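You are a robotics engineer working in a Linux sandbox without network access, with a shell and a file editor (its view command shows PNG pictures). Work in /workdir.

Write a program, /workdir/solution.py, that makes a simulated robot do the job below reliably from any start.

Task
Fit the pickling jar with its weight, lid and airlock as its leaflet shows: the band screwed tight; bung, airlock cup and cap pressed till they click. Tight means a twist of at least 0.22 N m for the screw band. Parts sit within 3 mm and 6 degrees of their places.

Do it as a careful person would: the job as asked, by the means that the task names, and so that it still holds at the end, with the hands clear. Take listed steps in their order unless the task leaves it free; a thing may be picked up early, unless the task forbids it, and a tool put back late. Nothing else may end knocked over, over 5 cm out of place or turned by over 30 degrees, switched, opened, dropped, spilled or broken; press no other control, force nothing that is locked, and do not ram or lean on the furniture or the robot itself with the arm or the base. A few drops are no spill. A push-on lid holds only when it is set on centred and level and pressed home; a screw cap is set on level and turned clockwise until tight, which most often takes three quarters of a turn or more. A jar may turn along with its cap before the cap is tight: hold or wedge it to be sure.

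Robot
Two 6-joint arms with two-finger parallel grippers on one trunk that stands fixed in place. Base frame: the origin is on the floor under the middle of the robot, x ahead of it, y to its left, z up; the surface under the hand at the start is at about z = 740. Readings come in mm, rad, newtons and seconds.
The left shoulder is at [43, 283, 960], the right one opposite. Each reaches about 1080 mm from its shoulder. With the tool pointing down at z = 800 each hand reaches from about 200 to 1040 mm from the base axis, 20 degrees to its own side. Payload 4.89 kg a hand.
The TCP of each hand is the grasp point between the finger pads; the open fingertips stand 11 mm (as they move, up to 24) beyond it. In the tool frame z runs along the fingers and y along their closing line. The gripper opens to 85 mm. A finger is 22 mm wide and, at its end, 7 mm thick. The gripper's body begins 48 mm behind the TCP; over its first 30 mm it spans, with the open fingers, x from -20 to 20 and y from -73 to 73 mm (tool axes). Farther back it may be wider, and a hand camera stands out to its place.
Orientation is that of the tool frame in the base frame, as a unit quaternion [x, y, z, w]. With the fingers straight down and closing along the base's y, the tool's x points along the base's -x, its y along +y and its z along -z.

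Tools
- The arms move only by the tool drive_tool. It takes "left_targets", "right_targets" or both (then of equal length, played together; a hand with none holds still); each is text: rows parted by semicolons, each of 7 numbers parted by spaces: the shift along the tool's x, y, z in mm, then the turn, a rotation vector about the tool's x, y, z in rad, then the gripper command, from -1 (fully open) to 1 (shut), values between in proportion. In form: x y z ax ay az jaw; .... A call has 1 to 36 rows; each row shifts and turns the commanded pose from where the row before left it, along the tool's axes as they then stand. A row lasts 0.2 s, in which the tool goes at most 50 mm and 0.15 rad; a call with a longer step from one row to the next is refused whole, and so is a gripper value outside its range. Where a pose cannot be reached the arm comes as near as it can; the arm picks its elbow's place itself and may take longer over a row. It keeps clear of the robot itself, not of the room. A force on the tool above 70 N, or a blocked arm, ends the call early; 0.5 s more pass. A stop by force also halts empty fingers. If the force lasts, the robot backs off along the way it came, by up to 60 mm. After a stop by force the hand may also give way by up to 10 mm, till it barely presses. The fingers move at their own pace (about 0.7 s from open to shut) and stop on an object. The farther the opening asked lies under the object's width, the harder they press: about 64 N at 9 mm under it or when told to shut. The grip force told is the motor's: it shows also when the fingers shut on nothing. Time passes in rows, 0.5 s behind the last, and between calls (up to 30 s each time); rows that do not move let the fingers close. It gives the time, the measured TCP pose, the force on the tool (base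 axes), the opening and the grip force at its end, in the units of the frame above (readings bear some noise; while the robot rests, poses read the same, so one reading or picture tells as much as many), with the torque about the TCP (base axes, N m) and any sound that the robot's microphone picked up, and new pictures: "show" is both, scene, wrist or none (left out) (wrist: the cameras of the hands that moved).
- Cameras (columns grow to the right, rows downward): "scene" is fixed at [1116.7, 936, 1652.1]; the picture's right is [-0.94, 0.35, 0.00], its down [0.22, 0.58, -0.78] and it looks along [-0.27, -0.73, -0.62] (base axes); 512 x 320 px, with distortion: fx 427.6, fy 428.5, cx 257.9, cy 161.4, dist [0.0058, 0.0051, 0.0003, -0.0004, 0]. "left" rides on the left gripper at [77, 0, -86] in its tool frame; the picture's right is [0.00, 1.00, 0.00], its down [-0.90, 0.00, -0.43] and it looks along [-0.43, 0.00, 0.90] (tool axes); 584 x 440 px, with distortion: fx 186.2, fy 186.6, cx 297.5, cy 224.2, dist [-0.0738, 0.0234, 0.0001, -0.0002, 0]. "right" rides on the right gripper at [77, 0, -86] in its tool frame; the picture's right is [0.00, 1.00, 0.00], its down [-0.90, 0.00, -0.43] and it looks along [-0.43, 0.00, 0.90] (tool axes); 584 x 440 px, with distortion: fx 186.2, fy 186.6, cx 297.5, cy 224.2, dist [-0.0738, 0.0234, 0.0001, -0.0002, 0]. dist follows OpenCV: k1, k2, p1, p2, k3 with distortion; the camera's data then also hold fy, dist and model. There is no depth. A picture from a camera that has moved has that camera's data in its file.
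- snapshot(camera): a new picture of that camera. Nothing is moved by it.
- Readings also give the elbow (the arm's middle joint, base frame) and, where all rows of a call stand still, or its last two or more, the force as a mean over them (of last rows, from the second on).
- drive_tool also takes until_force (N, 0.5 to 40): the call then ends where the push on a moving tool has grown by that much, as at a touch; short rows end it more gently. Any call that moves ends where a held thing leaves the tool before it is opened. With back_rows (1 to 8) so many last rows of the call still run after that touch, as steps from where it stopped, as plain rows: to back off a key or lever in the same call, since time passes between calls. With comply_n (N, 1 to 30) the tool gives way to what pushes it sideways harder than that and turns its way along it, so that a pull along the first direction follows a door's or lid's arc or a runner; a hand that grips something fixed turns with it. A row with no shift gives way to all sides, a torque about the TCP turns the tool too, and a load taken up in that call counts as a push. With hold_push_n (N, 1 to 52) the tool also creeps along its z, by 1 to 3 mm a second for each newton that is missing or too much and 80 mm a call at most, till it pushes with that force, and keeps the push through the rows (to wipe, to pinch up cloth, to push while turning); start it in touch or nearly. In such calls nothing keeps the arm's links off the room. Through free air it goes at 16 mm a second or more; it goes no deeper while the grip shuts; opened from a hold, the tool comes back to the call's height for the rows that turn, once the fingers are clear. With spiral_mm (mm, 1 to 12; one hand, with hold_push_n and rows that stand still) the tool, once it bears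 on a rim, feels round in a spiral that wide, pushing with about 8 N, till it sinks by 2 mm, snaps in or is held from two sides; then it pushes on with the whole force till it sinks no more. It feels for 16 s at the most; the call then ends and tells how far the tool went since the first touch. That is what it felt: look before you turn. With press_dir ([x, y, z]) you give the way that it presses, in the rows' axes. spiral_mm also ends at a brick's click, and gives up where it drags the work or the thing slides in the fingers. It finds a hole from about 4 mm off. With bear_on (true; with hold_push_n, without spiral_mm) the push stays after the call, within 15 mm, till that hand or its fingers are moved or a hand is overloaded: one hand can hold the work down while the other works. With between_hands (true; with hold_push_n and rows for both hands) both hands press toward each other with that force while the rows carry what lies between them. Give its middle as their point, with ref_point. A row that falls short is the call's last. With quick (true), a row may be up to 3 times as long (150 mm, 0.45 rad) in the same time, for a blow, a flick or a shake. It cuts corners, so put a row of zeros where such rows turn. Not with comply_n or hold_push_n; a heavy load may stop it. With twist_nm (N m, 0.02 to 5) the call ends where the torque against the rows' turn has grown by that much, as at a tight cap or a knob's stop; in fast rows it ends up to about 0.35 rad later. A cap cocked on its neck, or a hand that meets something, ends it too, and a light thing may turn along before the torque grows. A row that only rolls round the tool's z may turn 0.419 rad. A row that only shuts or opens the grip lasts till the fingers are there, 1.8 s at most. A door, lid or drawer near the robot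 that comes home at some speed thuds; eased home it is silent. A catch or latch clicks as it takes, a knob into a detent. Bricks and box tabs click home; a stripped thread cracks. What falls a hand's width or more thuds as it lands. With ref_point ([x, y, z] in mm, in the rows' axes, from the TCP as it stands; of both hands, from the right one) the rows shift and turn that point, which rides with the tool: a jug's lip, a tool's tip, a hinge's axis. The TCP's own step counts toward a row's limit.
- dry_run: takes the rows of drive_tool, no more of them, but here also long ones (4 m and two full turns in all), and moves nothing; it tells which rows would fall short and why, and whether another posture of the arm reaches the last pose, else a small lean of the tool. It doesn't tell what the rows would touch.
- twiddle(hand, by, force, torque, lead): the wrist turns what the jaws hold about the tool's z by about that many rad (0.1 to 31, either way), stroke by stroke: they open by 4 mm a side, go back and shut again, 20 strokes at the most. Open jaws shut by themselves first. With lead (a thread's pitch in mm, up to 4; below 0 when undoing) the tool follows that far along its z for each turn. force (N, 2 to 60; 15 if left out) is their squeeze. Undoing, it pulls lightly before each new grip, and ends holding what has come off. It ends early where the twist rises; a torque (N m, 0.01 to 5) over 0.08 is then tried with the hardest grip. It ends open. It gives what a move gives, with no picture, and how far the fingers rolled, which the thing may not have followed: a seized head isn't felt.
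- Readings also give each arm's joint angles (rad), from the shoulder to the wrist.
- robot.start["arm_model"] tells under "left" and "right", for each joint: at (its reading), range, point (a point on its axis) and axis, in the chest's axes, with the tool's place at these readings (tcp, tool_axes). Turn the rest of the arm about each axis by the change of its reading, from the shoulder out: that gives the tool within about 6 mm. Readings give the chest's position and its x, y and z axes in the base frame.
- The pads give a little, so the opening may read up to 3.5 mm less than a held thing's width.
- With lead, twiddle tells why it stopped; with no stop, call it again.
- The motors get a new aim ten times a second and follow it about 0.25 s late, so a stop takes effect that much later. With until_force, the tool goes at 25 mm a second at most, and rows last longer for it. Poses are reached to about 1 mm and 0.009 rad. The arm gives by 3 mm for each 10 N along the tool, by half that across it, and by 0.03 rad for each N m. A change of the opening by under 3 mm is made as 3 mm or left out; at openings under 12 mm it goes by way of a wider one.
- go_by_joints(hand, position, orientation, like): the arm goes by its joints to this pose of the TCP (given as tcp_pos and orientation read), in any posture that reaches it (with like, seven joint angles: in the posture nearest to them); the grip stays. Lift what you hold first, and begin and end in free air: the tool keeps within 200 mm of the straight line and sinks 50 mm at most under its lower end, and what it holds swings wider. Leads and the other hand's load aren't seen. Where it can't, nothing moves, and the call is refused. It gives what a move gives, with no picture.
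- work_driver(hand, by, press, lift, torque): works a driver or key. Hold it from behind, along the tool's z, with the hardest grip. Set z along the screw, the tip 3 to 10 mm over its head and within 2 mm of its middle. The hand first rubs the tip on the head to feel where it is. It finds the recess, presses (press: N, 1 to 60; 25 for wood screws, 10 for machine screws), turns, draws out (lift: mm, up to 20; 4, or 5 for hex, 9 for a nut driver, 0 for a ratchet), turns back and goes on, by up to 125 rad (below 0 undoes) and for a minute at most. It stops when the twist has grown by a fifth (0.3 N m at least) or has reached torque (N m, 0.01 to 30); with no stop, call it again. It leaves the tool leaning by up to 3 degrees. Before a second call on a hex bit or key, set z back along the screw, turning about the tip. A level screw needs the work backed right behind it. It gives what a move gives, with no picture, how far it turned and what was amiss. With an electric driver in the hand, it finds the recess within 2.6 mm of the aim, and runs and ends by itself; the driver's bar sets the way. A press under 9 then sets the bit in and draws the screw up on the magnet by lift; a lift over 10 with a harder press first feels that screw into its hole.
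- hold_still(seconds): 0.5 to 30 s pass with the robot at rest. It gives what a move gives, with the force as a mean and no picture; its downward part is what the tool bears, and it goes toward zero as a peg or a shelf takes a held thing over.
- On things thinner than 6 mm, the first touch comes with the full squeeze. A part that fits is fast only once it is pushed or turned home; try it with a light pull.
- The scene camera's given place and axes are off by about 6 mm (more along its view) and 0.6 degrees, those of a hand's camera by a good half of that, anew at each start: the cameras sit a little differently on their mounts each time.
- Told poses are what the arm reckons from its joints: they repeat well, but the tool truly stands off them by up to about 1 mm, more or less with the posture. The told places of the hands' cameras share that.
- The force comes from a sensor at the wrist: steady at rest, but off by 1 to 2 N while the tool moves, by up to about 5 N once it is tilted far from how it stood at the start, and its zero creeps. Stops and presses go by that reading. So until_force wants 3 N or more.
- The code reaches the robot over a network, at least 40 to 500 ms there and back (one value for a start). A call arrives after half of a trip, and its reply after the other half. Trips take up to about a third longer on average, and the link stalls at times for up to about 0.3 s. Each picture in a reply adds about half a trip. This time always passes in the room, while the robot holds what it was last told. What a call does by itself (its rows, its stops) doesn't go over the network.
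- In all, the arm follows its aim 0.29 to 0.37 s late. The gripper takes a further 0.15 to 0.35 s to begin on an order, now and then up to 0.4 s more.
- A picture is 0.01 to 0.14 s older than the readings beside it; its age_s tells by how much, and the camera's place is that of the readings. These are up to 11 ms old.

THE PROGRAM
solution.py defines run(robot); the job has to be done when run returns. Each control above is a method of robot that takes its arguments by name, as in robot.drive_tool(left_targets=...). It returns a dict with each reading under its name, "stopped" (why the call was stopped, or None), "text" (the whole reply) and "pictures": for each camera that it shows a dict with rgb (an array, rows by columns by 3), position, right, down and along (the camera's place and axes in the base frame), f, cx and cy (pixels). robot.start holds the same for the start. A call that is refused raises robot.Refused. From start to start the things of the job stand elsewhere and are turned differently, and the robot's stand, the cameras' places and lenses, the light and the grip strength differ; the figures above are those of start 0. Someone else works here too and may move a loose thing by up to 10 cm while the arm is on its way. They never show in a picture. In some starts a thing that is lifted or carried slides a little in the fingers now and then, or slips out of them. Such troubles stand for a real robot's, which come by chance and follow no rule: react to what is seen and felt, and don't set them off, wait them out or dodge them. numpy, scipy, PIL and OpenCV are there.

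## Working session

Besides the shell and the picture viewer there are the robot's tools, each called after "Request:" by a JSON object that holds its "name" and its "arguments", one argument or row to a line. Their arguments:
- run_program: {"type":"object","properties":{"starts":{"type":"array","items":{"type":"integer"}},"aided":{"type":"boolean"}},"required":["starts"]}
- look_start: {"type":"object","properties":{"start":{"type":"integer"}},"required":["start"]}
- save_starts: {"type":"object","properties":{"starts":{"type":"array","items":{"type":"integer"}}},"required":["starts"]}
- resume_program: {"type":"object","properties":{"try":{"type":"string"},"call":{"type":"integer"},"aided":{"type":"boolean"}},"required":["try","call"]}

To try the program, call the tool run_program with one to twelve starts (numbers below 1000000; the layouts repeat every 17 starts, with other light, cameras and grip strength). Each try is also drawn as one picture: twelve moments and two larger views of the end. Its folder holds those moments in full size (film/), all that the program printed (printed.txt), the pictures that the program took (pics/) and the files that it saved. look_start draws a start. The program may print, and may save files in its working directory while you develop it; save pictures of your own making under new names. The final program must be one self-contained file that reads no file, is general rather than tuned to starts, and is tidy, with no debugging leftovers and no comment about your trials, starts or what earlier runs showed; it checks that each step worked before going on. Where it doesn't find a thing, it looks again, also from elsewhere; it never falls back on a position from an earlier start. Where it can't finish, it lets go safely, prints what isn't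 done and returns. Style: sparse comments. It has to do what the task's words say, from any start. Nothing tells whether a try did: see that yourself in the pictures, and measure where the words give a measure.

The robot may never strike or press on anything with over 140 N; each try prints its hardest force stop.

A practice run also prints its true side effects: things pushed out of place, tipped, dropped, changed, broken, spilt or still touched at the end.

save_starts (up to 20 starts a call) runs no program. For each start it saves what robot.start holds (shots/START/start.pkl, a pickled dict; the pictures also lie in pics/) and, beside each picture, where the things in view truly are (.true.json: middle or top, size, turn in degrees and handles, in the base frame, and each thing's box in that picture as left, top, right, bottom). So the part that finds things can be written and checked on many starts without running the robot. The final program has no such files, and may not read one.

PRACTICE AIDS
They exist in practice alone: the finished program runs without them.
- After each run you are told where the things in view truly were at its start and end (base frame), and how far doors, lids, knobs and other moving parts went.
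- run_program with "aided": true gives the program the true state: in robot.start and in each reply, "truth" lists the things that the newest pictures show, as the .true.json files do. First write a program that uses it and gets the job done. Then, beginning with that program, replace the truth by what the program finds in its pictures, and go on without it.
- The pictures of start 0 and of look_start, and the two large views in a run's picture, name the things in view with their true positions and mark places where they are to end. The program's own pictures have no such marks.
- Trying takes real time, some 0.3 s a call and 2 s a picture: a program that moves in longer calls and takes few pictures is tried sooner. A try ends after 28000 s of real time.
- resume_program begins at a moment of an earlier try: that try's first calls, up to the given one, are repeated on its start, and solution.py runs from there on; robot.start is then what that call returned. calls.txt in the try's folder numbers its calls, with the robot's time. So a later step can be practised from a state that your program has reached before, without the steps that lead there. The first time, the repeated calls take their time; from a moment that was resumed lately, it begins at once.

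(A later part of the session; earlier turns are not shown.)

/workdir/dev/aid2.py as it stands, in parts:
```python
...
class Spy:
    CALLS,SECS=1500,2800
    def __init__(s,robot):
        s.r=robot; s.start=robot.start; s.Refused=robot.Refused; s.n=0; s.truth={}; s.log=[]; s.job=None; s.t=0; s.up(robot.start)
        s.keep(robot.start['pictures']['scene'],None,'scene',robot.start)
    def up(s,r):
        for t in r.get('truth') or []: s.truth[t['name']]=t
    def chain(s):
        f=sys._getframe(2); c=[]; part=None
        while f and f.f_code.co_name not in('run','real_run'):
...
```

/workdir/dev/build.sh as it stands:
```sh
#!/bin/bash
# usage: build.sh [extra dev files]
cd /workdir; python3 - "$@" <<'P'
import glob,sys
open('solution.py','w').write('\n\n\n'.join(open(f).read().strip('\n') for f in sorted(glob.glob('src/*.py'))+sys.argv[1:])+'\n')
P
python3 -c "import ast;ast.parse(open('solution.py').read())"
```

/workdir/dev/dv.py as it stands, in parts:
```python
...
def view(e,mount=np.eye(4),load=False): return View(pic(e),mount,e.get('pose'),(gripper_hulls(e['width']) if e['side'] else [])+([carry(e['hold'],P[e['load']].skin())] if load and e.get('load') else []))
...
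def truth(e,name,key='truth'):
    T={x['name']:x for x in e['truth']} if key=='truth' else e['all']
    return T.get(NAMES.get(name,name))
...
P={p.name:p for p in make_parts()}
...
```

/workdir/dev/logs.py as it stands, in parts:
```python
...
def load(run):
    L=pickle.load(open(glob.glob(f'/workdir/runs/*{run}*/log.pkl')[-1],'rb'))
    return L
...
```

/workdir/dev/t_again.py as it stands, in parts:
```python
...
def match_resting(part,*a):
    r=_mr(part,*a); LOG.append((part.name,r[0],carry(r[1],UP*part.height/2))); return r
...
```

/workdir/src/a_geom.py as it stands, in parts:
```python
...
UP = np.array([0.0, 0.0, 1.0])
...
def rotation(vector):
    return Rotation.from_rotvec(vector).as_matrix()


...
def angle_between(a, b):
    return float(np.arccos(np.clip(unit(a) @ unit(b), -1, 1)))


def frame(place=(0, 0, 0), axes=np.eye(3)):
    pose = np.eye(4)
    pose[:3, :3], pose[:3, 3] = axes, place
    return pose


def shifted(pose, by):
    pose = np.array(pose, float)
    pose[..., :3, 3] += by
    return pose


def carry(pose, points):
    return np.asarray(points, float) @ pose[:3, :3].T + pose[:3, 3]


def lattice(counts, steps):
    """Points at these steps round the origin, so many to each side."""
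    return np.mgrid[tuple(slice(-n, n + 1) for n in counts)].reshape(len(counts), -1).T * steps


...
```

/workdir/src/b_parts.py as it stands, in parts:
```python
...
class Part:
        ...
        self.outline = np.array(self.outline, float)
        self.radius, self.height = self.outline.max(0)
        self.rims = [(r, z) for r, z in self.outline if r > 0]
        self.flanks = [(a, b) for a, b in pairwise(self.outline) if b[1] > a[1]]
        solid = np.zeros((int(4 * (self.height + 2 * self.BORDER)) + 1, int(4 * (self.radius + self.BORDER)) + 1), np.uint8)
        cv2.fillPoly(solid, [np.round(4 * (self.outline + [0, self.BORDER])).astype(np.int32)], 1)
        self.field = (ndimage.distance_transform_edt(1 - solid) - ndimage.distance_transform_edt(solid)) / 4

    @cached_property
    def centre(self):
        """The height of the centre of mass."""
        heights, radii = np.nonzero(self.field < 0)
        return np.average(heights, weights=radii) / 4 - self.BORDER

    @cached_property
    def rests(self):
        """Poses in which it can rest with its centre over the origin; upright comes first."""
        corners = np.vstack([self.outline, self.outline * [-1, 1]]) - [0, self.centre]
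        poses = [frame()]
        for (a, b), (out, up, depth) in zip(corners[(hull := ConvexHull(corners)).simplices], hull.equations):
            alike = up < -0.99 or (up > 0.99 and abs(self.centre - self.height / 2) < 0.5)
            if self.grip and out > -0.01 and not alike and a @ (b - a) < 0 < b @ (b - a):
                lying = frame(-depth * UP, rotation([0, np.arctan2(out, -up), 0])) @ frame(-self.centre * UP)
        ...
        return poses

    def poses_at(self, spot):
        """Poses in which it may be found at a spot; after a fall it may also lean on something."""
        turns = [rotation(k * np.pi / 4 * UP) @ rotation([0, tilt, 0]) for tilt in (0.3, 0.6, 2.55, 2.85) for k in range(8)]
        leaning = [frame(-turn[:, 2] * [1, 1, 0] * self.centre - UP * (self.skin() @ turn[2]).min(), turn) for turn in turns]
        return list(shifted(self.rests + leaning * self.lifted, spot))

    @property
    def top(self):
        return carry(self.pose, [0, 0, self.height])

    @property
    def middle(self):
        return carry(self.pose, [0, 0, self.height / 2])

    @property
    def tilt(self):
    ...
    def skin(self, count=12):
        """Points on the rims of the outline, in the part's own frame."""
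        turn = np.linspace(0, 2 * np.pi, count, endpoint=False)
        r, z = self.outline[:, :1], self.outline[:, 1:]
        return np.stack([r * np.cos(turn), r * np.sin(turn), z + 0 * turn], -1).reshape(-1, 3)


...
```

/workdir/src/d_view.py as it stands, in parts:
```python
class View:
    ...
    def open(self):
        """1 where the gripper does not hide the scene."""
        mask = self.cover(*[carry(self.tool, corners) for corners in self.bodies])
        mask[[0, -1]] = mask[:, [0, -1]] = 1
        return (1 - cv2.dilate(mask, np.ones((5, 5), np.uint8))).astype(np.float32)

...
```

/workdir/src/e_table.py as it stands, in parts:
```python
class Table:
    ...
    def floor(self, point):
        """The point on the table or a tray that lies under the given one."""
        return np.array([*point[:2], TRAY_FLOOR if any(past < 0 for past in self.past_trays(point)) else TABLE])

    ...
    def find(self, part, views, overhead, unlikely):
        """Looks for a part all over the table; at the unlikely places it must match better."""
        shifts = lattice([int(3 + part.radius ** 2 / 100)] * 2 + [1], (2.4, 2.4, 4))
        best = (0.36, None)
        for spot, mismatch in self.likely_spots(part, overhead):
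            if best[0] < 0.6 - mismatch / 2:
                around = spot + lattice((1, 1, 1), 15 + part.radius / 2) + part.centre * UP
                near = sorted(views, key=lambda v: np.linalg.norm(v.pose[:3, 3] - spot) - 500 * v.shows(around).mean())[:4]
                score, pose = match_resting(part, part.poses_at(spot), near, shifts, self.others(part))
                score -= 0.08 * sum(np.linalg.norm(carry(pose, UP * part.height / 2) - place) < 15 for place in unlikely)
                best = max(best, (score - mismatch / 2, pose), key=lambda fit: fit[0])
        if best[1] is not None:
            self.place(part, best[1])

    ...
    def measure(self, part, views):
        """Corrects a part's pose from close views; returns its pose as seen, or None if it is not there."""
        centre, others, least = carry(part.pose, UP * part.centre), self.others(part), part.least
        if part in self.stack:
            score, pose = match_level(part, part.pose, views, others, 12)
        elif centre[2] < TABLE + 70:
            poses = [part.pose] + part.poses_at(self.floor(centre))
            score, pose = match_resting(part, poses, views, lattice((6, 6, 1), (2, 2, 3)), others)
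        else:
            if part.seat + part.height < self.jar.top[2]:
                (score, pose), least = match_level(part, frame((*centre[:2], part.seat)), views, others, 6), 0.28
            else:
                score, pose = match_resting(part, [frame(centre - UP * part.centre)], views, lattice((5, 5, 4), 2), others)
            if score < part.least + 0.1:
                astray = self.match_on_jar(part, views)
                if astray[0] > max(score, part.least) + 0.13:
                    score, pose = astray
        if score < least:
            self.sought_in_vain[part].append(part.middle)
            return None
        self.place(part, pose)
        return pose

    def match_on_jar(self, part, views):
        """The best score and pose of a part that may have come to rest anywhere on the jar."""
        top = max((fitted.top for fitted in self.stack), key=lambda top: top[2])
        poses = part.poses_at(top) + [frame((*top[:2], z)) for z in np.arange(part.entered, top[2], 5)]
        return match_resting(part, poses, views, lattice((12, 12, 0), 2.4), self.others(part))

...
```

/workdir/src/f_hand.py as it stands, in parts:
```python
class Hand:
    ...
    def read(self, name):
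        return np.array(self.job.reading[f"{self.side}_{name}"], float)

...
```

```bash
cd /workdir; cat dev/fake.py
```

```text
"""Kinematic stand-in for the robot: checks the planner on all layouts."""
import sys,pickle,glob,json,numpy as np,time,io,contextlib
sys.path.insert(0,'/workdir/dev'); exec(open('/workdir/dev/dv.py').read())
CUP={2:((668.6,177.6,763),(-1,-.03,0)),9:((679,206,757),(0,1,0)),10:((891,132,757),(.11,.99,0)),11:((664,117.5,763),(1,.04,0)),12:((657,31.6,757),(-.46,.88,0)),13:((670,271.5,763),(.88,.47,0)),14:((811.5,277,763),(.03,-1,0)),15:((652,272.5,763),(.9,.43,0)),16:((631,39,763),(.25,.97,0))}
class Fake:
    class Refused(Exception): pass
    def __init__(s,n):
        s.start=pickle.load(open(f'/workdir/shots/{n%17}/start.pkl','rb')); T={}
        for f in glob.glob(f'/workdir/shots/{n%17}/pics/*.true.json'):
            d=json.load(open(f)); d=d if isinstance(d,list) else d.get('things',d)
            for t in d: T[t['name']]=t
        if n>100: T=[e for e in load('start%d'%n) if e['tag']=='survey'][8]['all']
        s.T=T; s.n=n; s.r=dict(s.start); s.rows=s.calls=0; s.tight=99
    def drive_tool(s,left_targets=None,right_targets=None,**k):
        side='left' if left_targets else 'right'; h=s.job.hands[side=='right']; P=h.pose; s.calls+=1
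        for row in (left_targets or right_targets).split(';'):
            v=np.array(row.split(),float); assert np.linalg.norm(v[:3])<=50 and np.linalg.norm(v[3:6])<=(.419 if not v[3:5].any() else .1501),v
            P=P@frame(v[:3],rotation(v[3:6])); s.rows+=1
            if abs(v[5])>.05 and not v[3:5].any() and 870<P[2,3]<900:
                c,rad=h.balls(P,h.opening); s.tight=min(s.tight,(s.job.table.leaflet_distance(c)-rad).min())
        r=dict(s.r); r[side+'_tcp_pos']=P[:3,3]; r[side+'_orientation']=Rotation.from_matrix(P[:3,:3]).as_quat()
        r[side+'_joint angles']=np.insert(h.arm.joints(P)[0],2,0); r[side+'_grip_width']=h.opening+9.5; r[side+'_grip_force']=0; r['stopped']=None; r['heard']='snap'; r['time_s']=s.rows*.2
        if k.get('until_force')==3.5 and h.opening==0 and not h.load: r['stopped']='touch'
        s.r=r; return r
def look(h,at_load=False):
    tag=sys._getframe(1).f_code.co_name
    if tag in('pick','check_hold'):
        P=h.pose; print('  ',tag,(h.load or sys._getframe(1).f_locals['part']).name,h.side,'roll %.0f'%np.degrees(np.arcsin(P[2,1])),'lean %.0f'%np.degrees(np.arcsin(-P[2,0])),'heading %.0f'%np.degrees(np.arctan2(-P[1,0],-P[0,0])),h.joints.round(2))
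    if tag=='inspect':
        part=sys._getframe(1).f_locals['part']; print('   view',part.name,round(np.linalg.norm(carry(h.pose,CAMERA[:3,3])-part.top)))
    return type('V',(),dict(picture=None,tool=None,bodies=None,pose=h.pose@CAMERA))
Hand.look=look
def leaflet(tb,views):
    t=F.T['pickling leaflet']; tb.leaflet=frame((*t['centre'][:2],TABLE),rotation([0,0,np.radians(t['yaw']-90)]))
def stock(tb,views):
    print('   stations',len(views))
    for p in tb.parts:
        if NAMES[p.name] in F.T: p.pose=true_pose(p,F.T[NAMES[p.name]])
        else: print('TROUBLE unseen',p.name); p.pose=frame((800,0,740))
        if p.name=='cup' and F.n%17 in CUP: p.pose=axis_frame(*CUP[F.n%17])
        if p.name in POSE: p.pose=shifted(frame(axes=rotation(UP*rng.uniform(0,6.3)))@min(p.rests,key=lambda q:abs(np.degrees(np.arccos(q[2,2]))-POSE[p.name])),[*p.middle[:2],carry(p.pose,p.skin())[:,2].min()])
    for n in('jar lid tray','airlock tray'):
        t=F.T.get(n)
        if t:
            tb.trays.append(frame((*t['centre'][:2],0),rotation(UP*np.radians(t['yaw']))))
            if n=='airlock tray': tb.sockets[0].pose=tb.trays[-1]@frame((-48,-47,746)); tb.sockets[1].pose=tb.trays[-1]@frame((48,48,746))
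        else: print('TROUBLE no',n)
Table.find_leaflet=leaflet; Table.take_stock=stock; Table.confirm=lambda *a:True; Table.measure=lambda tb,p,v:p.pose; Table.find_sockets=lambda *a:None
View=lambda *a:None; find_mount=lambda v:np.eye(4); match_held=lambda *a:(0,1)
Job.tighten=lambda s,h:1; Job.check_fast=lambda s,h,p,f:s.inspect(h,p,h.pose[:3,:3]); Hand.bear=lambda *a:None
POSE=eval(os.environ.get('POSE','{}')); rng=np.random.default_rng(0)
for n in map(int,sys.argv[2:]):
    F=Fake(n); j=F.job=Job(F); t=time.time(); out=io.StringIO()
    with contextlib.redirect_stdout(out):
        j.survey()
        for p in j.parts:
            try: j.attempt(p)
            except Trouble as e:
                print('TROUBLE',e)
                for h in j.hands: h.load=None; h.shift(60*UP)
                p.pose=frame((*j.jar.top[:2],p.seat))
            j.table.stack.append(p); j.table.place(p,p.pose)
        for h in j.hands: h.park()
    L=out.getvalue().splitlines(); far=[l.split()[1]+l.split()[2] for l in L if ' view' in l and int(l.split()[2])>200]
    print(n,'rows',F.rows,'calls',F.calls,'cpu %.0f'%(time.time()-t),'leaflet %.0f'%F.tight,L[0].split()[1],'picks',sum('pick' in l for l in L),' '.join(far),[l[8:] for l in L if 'TROUBLE' in l])
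    for l in L:
        if 'heading' in l and (sys.argv[1]=='v' or sys.argv[1]=='l' and not ('lean 0 ' in l or 'lean -0 ' in l)): print(l)
```

```bash
cd /workdir; export OMP_NUM_THREADS=1 OPENBLAS_NUM_THREADS=1
sed -i 's/score, pose = match_resting(part, part.poses_at(spot), near, shifts, self.others(part))/score, pose = match_resting(part, shifted(part.rests, spot), near, shifts, self.others(part))/' src/e_table.py
cat > dev/t_lean.py <<'E'
exec(open('/workdir/dev/dv.py').read())
for run in sys.argv[1:]:
    L=load(run); out=[]
    for i,e in enumerate(L[:-1]):
        if e['tag'].startswith('inspect ') and e['tag']==L[i+1]['tag'] and L[i-1]['tag']!=e['tag']:
            name=e['tag'].split()[1]; t=truth(e,name)
            if not t or t['centre'][2]>800 or name=='jar' or e['poses'][name] is None: continue
            p=P[name]; V=[view(x,x['mount']) for x in L[i:i+2]]; p.lifted=True
            pose=e['poses'][name]; c=carry(pose,UP*p.centre); spot=np.array([*c[:2],746 if t['foot_top_z'][0]>743 else 740]); r=[]
            for poses in ([pose]+list(shifted(p.rests,spot)),[pose]+p.poses_at(spot)):
                s,q=match_resting(p,poses,V,lattice((6,6,1),(2,2,3)),())
                r.append('%.2f e%.1f t%.0f'%(s,np.linalg.norm(carry(q,UP*p.height/2)-t['centre']),np.degrees(angle_between(q[:3,2],UP))))
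            out.append('%s(%d) '%(name,t['tilt'])+(r[0] if r[0]==r[1] else r[0]+' -> '+r[1]))
    print(run,' | '.join(out),flush=True)
E
(time python3 dev/t_lean.py 017_start306 017_start316 016_start318) > /tmp/a.txt 2>&1 & (python3 dev/t_lean.py 016_start312 016_start316 016_start319 018_start312) > /tmp/b.txt 2>&1; wait; cat /tmp/a.txt /tmp/b.txt
```

```text
017_start306 follower(0) 0.84 e2.3 t0 | lid(0) 0.90 e1.0 t0 | band(0) 0.83 e1.3 t0 | bung(0) 0.88 e1.7 t0 -> 0.88 e1.6 t0 | bell(0) 0.92 e0.9 t0 | cap(0) 0.91 e1.3 t0 -> 0.91 e1.5 t13 | follower(116) 0.71 e1.2 t116 | follower(116) 0.72 e0.7 t116 | follower(0) 0.82 e2.2 t0 | weight(0) 0.82 e661.9 t0 -> 0.83 e659.8 t166 | weight(0) 0.84 e660.4 t8 -> 0.81 e659.7 t163 | weight(0) 0.84 e661.2 t0 -> 0.83 e660.8 t161 | weight(0) 0.67 e357.3 t0 | weight(0) 0.77 e358.8 t0
017_start316 follower(0) 0.85 e2.1 t0 | lid(0) -0.12 e54.9 t179 -> -0.11 e54.2 t165 | band(0) 0.84 e0.9 t0 | bung(0) 0.85 e1.7 t0 -> 0.87 e1.7 t5 | bell(0) 0.85 e0.7 t0 | cap(0) 0.92 e0.8 t0 | follower(116) 0.78 e1.3 t116 | follower(0) 0.83 e1.4 t0 | weight(0) 0.66 e1.3 t0 -> 0.60 e0.9 t170 | lid(0) 0.74 e1.3 t0 | band(0) 0.85 e0.8 t0 | bung(90) 0.85 e0.3 t88 | bung(90) 0.57 e0.8 t89 | bung(90) 0.52 e0.9 t89 -> 0.55 e5.8 t16 | cup(90) 0.69 e1.7 t88 | bell(0) 0.94 e0.8 t0 | cap(180) 0.90 e1.0 t175 | cap(0) 0.93 e0.3 t0
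016_start318 follower(0) 0.84 e1.2 t0 | weight(0) 0.69 e1.7 t0 | lid(0) 0.91 e1.5 t0 | band(0) 0.87 e1.4 t0 | bung(0) 0.86 e1.9 t0 | cup(90) 0.66 e1.5 t93 | cup(90) 0.56 e1.8 t89 | bell(0) 0.85 e1.2 t178 | cap(0) 0.92 e1.0 t0 | cap(180) 0.86 e1.1 t178 | cap(180) 0.87 e1.3 t179 | cap(180) 0.87 e1.1 t180

real	1m50.826s
user	1m48.567s
sys	0m1.046s
016_start312 follower(0) 0.83 e4.8 t0 | weight(0) 0.64 e1.5 t0 -> 0.61 e3.6 t169 | lid(0) -0.09 e83.7 t180 -> -0.08 e81.5 t163 | lid(0) 0.88 e3.0 t0 | band(0) 0.83 e2.5 t0 | bung(0) 0.85 e4.1 t0 -> 0.88 e4.2 t5 | bung(0) 0.84 e4.2 t0 -> 0.89 e4.7 t10 | cup(0) 0.72 e3.2 t0 | bell(0) 0.93 e2.0 t0 | cap(0) 0.94 e1.2 t0
016_start316 follower(0) 0.83 e2.5 t0 | weight(0) 0.65 e1.3 t0 | lid(0) 0.21 e32.4 t178 -> 0.25 e32.2 t146 | lid(0) 0.90 e1.3 t0 | band(0) 0.85 e1.1 t0 | bung(0) 0.89 e1.6 t0 | cup(90) 0.68 e3.9 t88 | cup(90) 0.67 e4.7 t88 | cup(90) 0.66 e1.4 t89 | cup(90) 0.65 e1.7 t89 | cup(90) 0.67 e2.5 t89 | cup(90) 0.65 e1.6 t89 | cup(90) 0.68 e2.1 t88
016_start319 follower(0) 0.83 e2.4 t0 | weight(0) 0.68 e1.1 t0 -> 0.67 e1.1 t172 | lid(0) 0.86 e1.4 t0 | band(0) 0.78 e0.9 t0 | bung(0) 0.94 e3.0 t0 | cup(90) 0.67 e11.5 t90 | cup(90) 0.65 e10.5 t90 | cup(90) 0.66 e10.4 t90 | cup(90) 0.55 e1.6 t90 | cup(90) 0.62 e2.5 t91 | cup(90) 0.61 e1.4 t89 | cup(90) 0.60 e2.0 t90 | cup(90) 0.48 e2.5 t90 | bell(0) 0.91 e1.2 t0 | cap(0) 0.92 e1.4 t0
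Traceback (most recent call last):
  File "/workdir/dev/t_lean.py", line 3, in <module>
    L=load(run); out=[]
  File "/workdir/dev/logs.py", line 4, in load
    L=pickle.load(open(glob.glob(f'/workdir/runs/*{run}*/log.pkl')[-1],'rb'))
                       ~~~~~~~~~~~~~~~~~~~~~~~~~~~~~~~~~~~~~~~~~~~^^^^
IndexError: list index out of range
```

```bash
cd /workdir; export OMP_NUM_THREADS=1 OPENBLAS_NUM_THREADS=1
python3 - <<'E'
import re
p='src/b_parts.py'; s=open(p).read()
a=s.index('    def poses_at'); b=s.index('    @property\n    def top')
s=s[:a]+'''    @cached_property
    def leanings(self):
        """Like poses in which it leans on something."""
        turns = [rotation(k * np.pi / 4 * UP) @ rotation([0, tilt, 0]) for tilt in (0.3, 0.6, 2.55, 2.85) for k in range(8)]
        return [frame(-turn[:, 2] * [1, 1, 0] * self.centre - UP * (self.skin() @ turn[2]).min(), turn) for turn in turns]

'''+s[b:]
open(p,'w').write(s)
p='src/e_table.py'; s=open(p).read()
s=s.replace("poses = [part.pose] + part.poses_at(self.floor(centre))","poses = [part.pose, *shifted(part.rests, self.floor(centre))]")
s=s.replace("poses = part.poses_at(top) + [frame((*top[:2], z)) for z in np.arange(part.entered, top[2], 5)]","sunk = [frame((*top[:2], z)) for z in np.arange(part.entered, top[2], 5)]\n        poses = [*shifted(part.rests + part.leanings, top), *sunk]")
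open(p,'w').write(s)
E
grep -n poses_at src/*.py
(python3 dev/fake.py q 0 1 2 3 4 5 6 7 8 306 308 > /tmp/a.txt 2>&1 &  python3 dev/fake.py q 9 10 11 12 13 14 15 16 316 319 > /tmp/b.txt 2>&1; wait); cat /tmp/a.txt /tmp/b.txt
```

```text
0 rows 2186 calls 287 cpu 9 leaflet 99 20 picks 8 jar240 bung240 ['no airlock tray']
1 rows 1684 calls 281 cpu 9 leaflet 99 20 picks 8 bung240 cup240 []
2 rows 1685 calls 296 cpu 19 leaflet 99 20 picks 9 bung240 []
3 rows 1681 calls 279 cpu 6 leaflet 99 20 picks 8 bung240 bung240 []
4 rows 1707 calls 279 cpu 5 leaflet 81 20 picks 8 cup240 []
5 rows 1549 calls 279 cpu 6 leaflet 99 20 picks 8  []
6 rows 1572 calls 279 cpu 6 leaflet 97 20 picks 8  []
7 rows 1904 calls 279 cpu 8 leaflet 86 20 picks 8 jar240 jar240 jar240 jar240 bung240 ['no jar lid tray']
8 rows 1618 calls 279 cpu 7 leaflet 99 20 picks 8 bung240 []
306 rows 2247 calls 288 cpu 9 leaflet 99 20 picks 8 jar240 bung240 []
308 rows 1685 calls 296 cpu 18 leaflet 99 20 picks 9 bung240 []
9 rows 2042 calls 301 cpu 17 leaflet 76 20 picks 9 jar240 jar240 cup240 bung240 bung240 cup240 bell240 []
10 rows 1644 calls 279 cpu 9 leaflet 99 20 picks 8 cup240 []
11 rows 1656 calls 279 cpu 9 leaflet 99 20 picks 8  []
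12 rows 1644 calls 279 cpu 8 leaflet 99 20 picks 8  []
13 rows 1619 calls 279 cpu 5 leaflet 99 20 picks 8  ['no airlock tray']
14 rows 1988 calls 283 cpu 6 leaflet 86 20 picks 8 jar240 jar240 jar240 jar240 []
15 rows 1758 calls 298 cpu 13 leaflet 99 20 picks 9 cup240 []
16 rows 1663 calls 279 cpu 9 leaflet 99 20 picks 8 cup240 []
316 rows 1644 calls 279 cpu 8 leaflet 99 20 picks 8 cup240 []
319 rows 1703 calls 296 cpu 18 leaflet 99 20 picks 9 cup240 []
```

```bash
cd /workdir; sed -i 's/CALLS,SECS=1500,2800/CALLS,SECS=1150,1800/' dev/aid2.py; dev/build.sh dev/aid2.py
```

```text
(no output)
```

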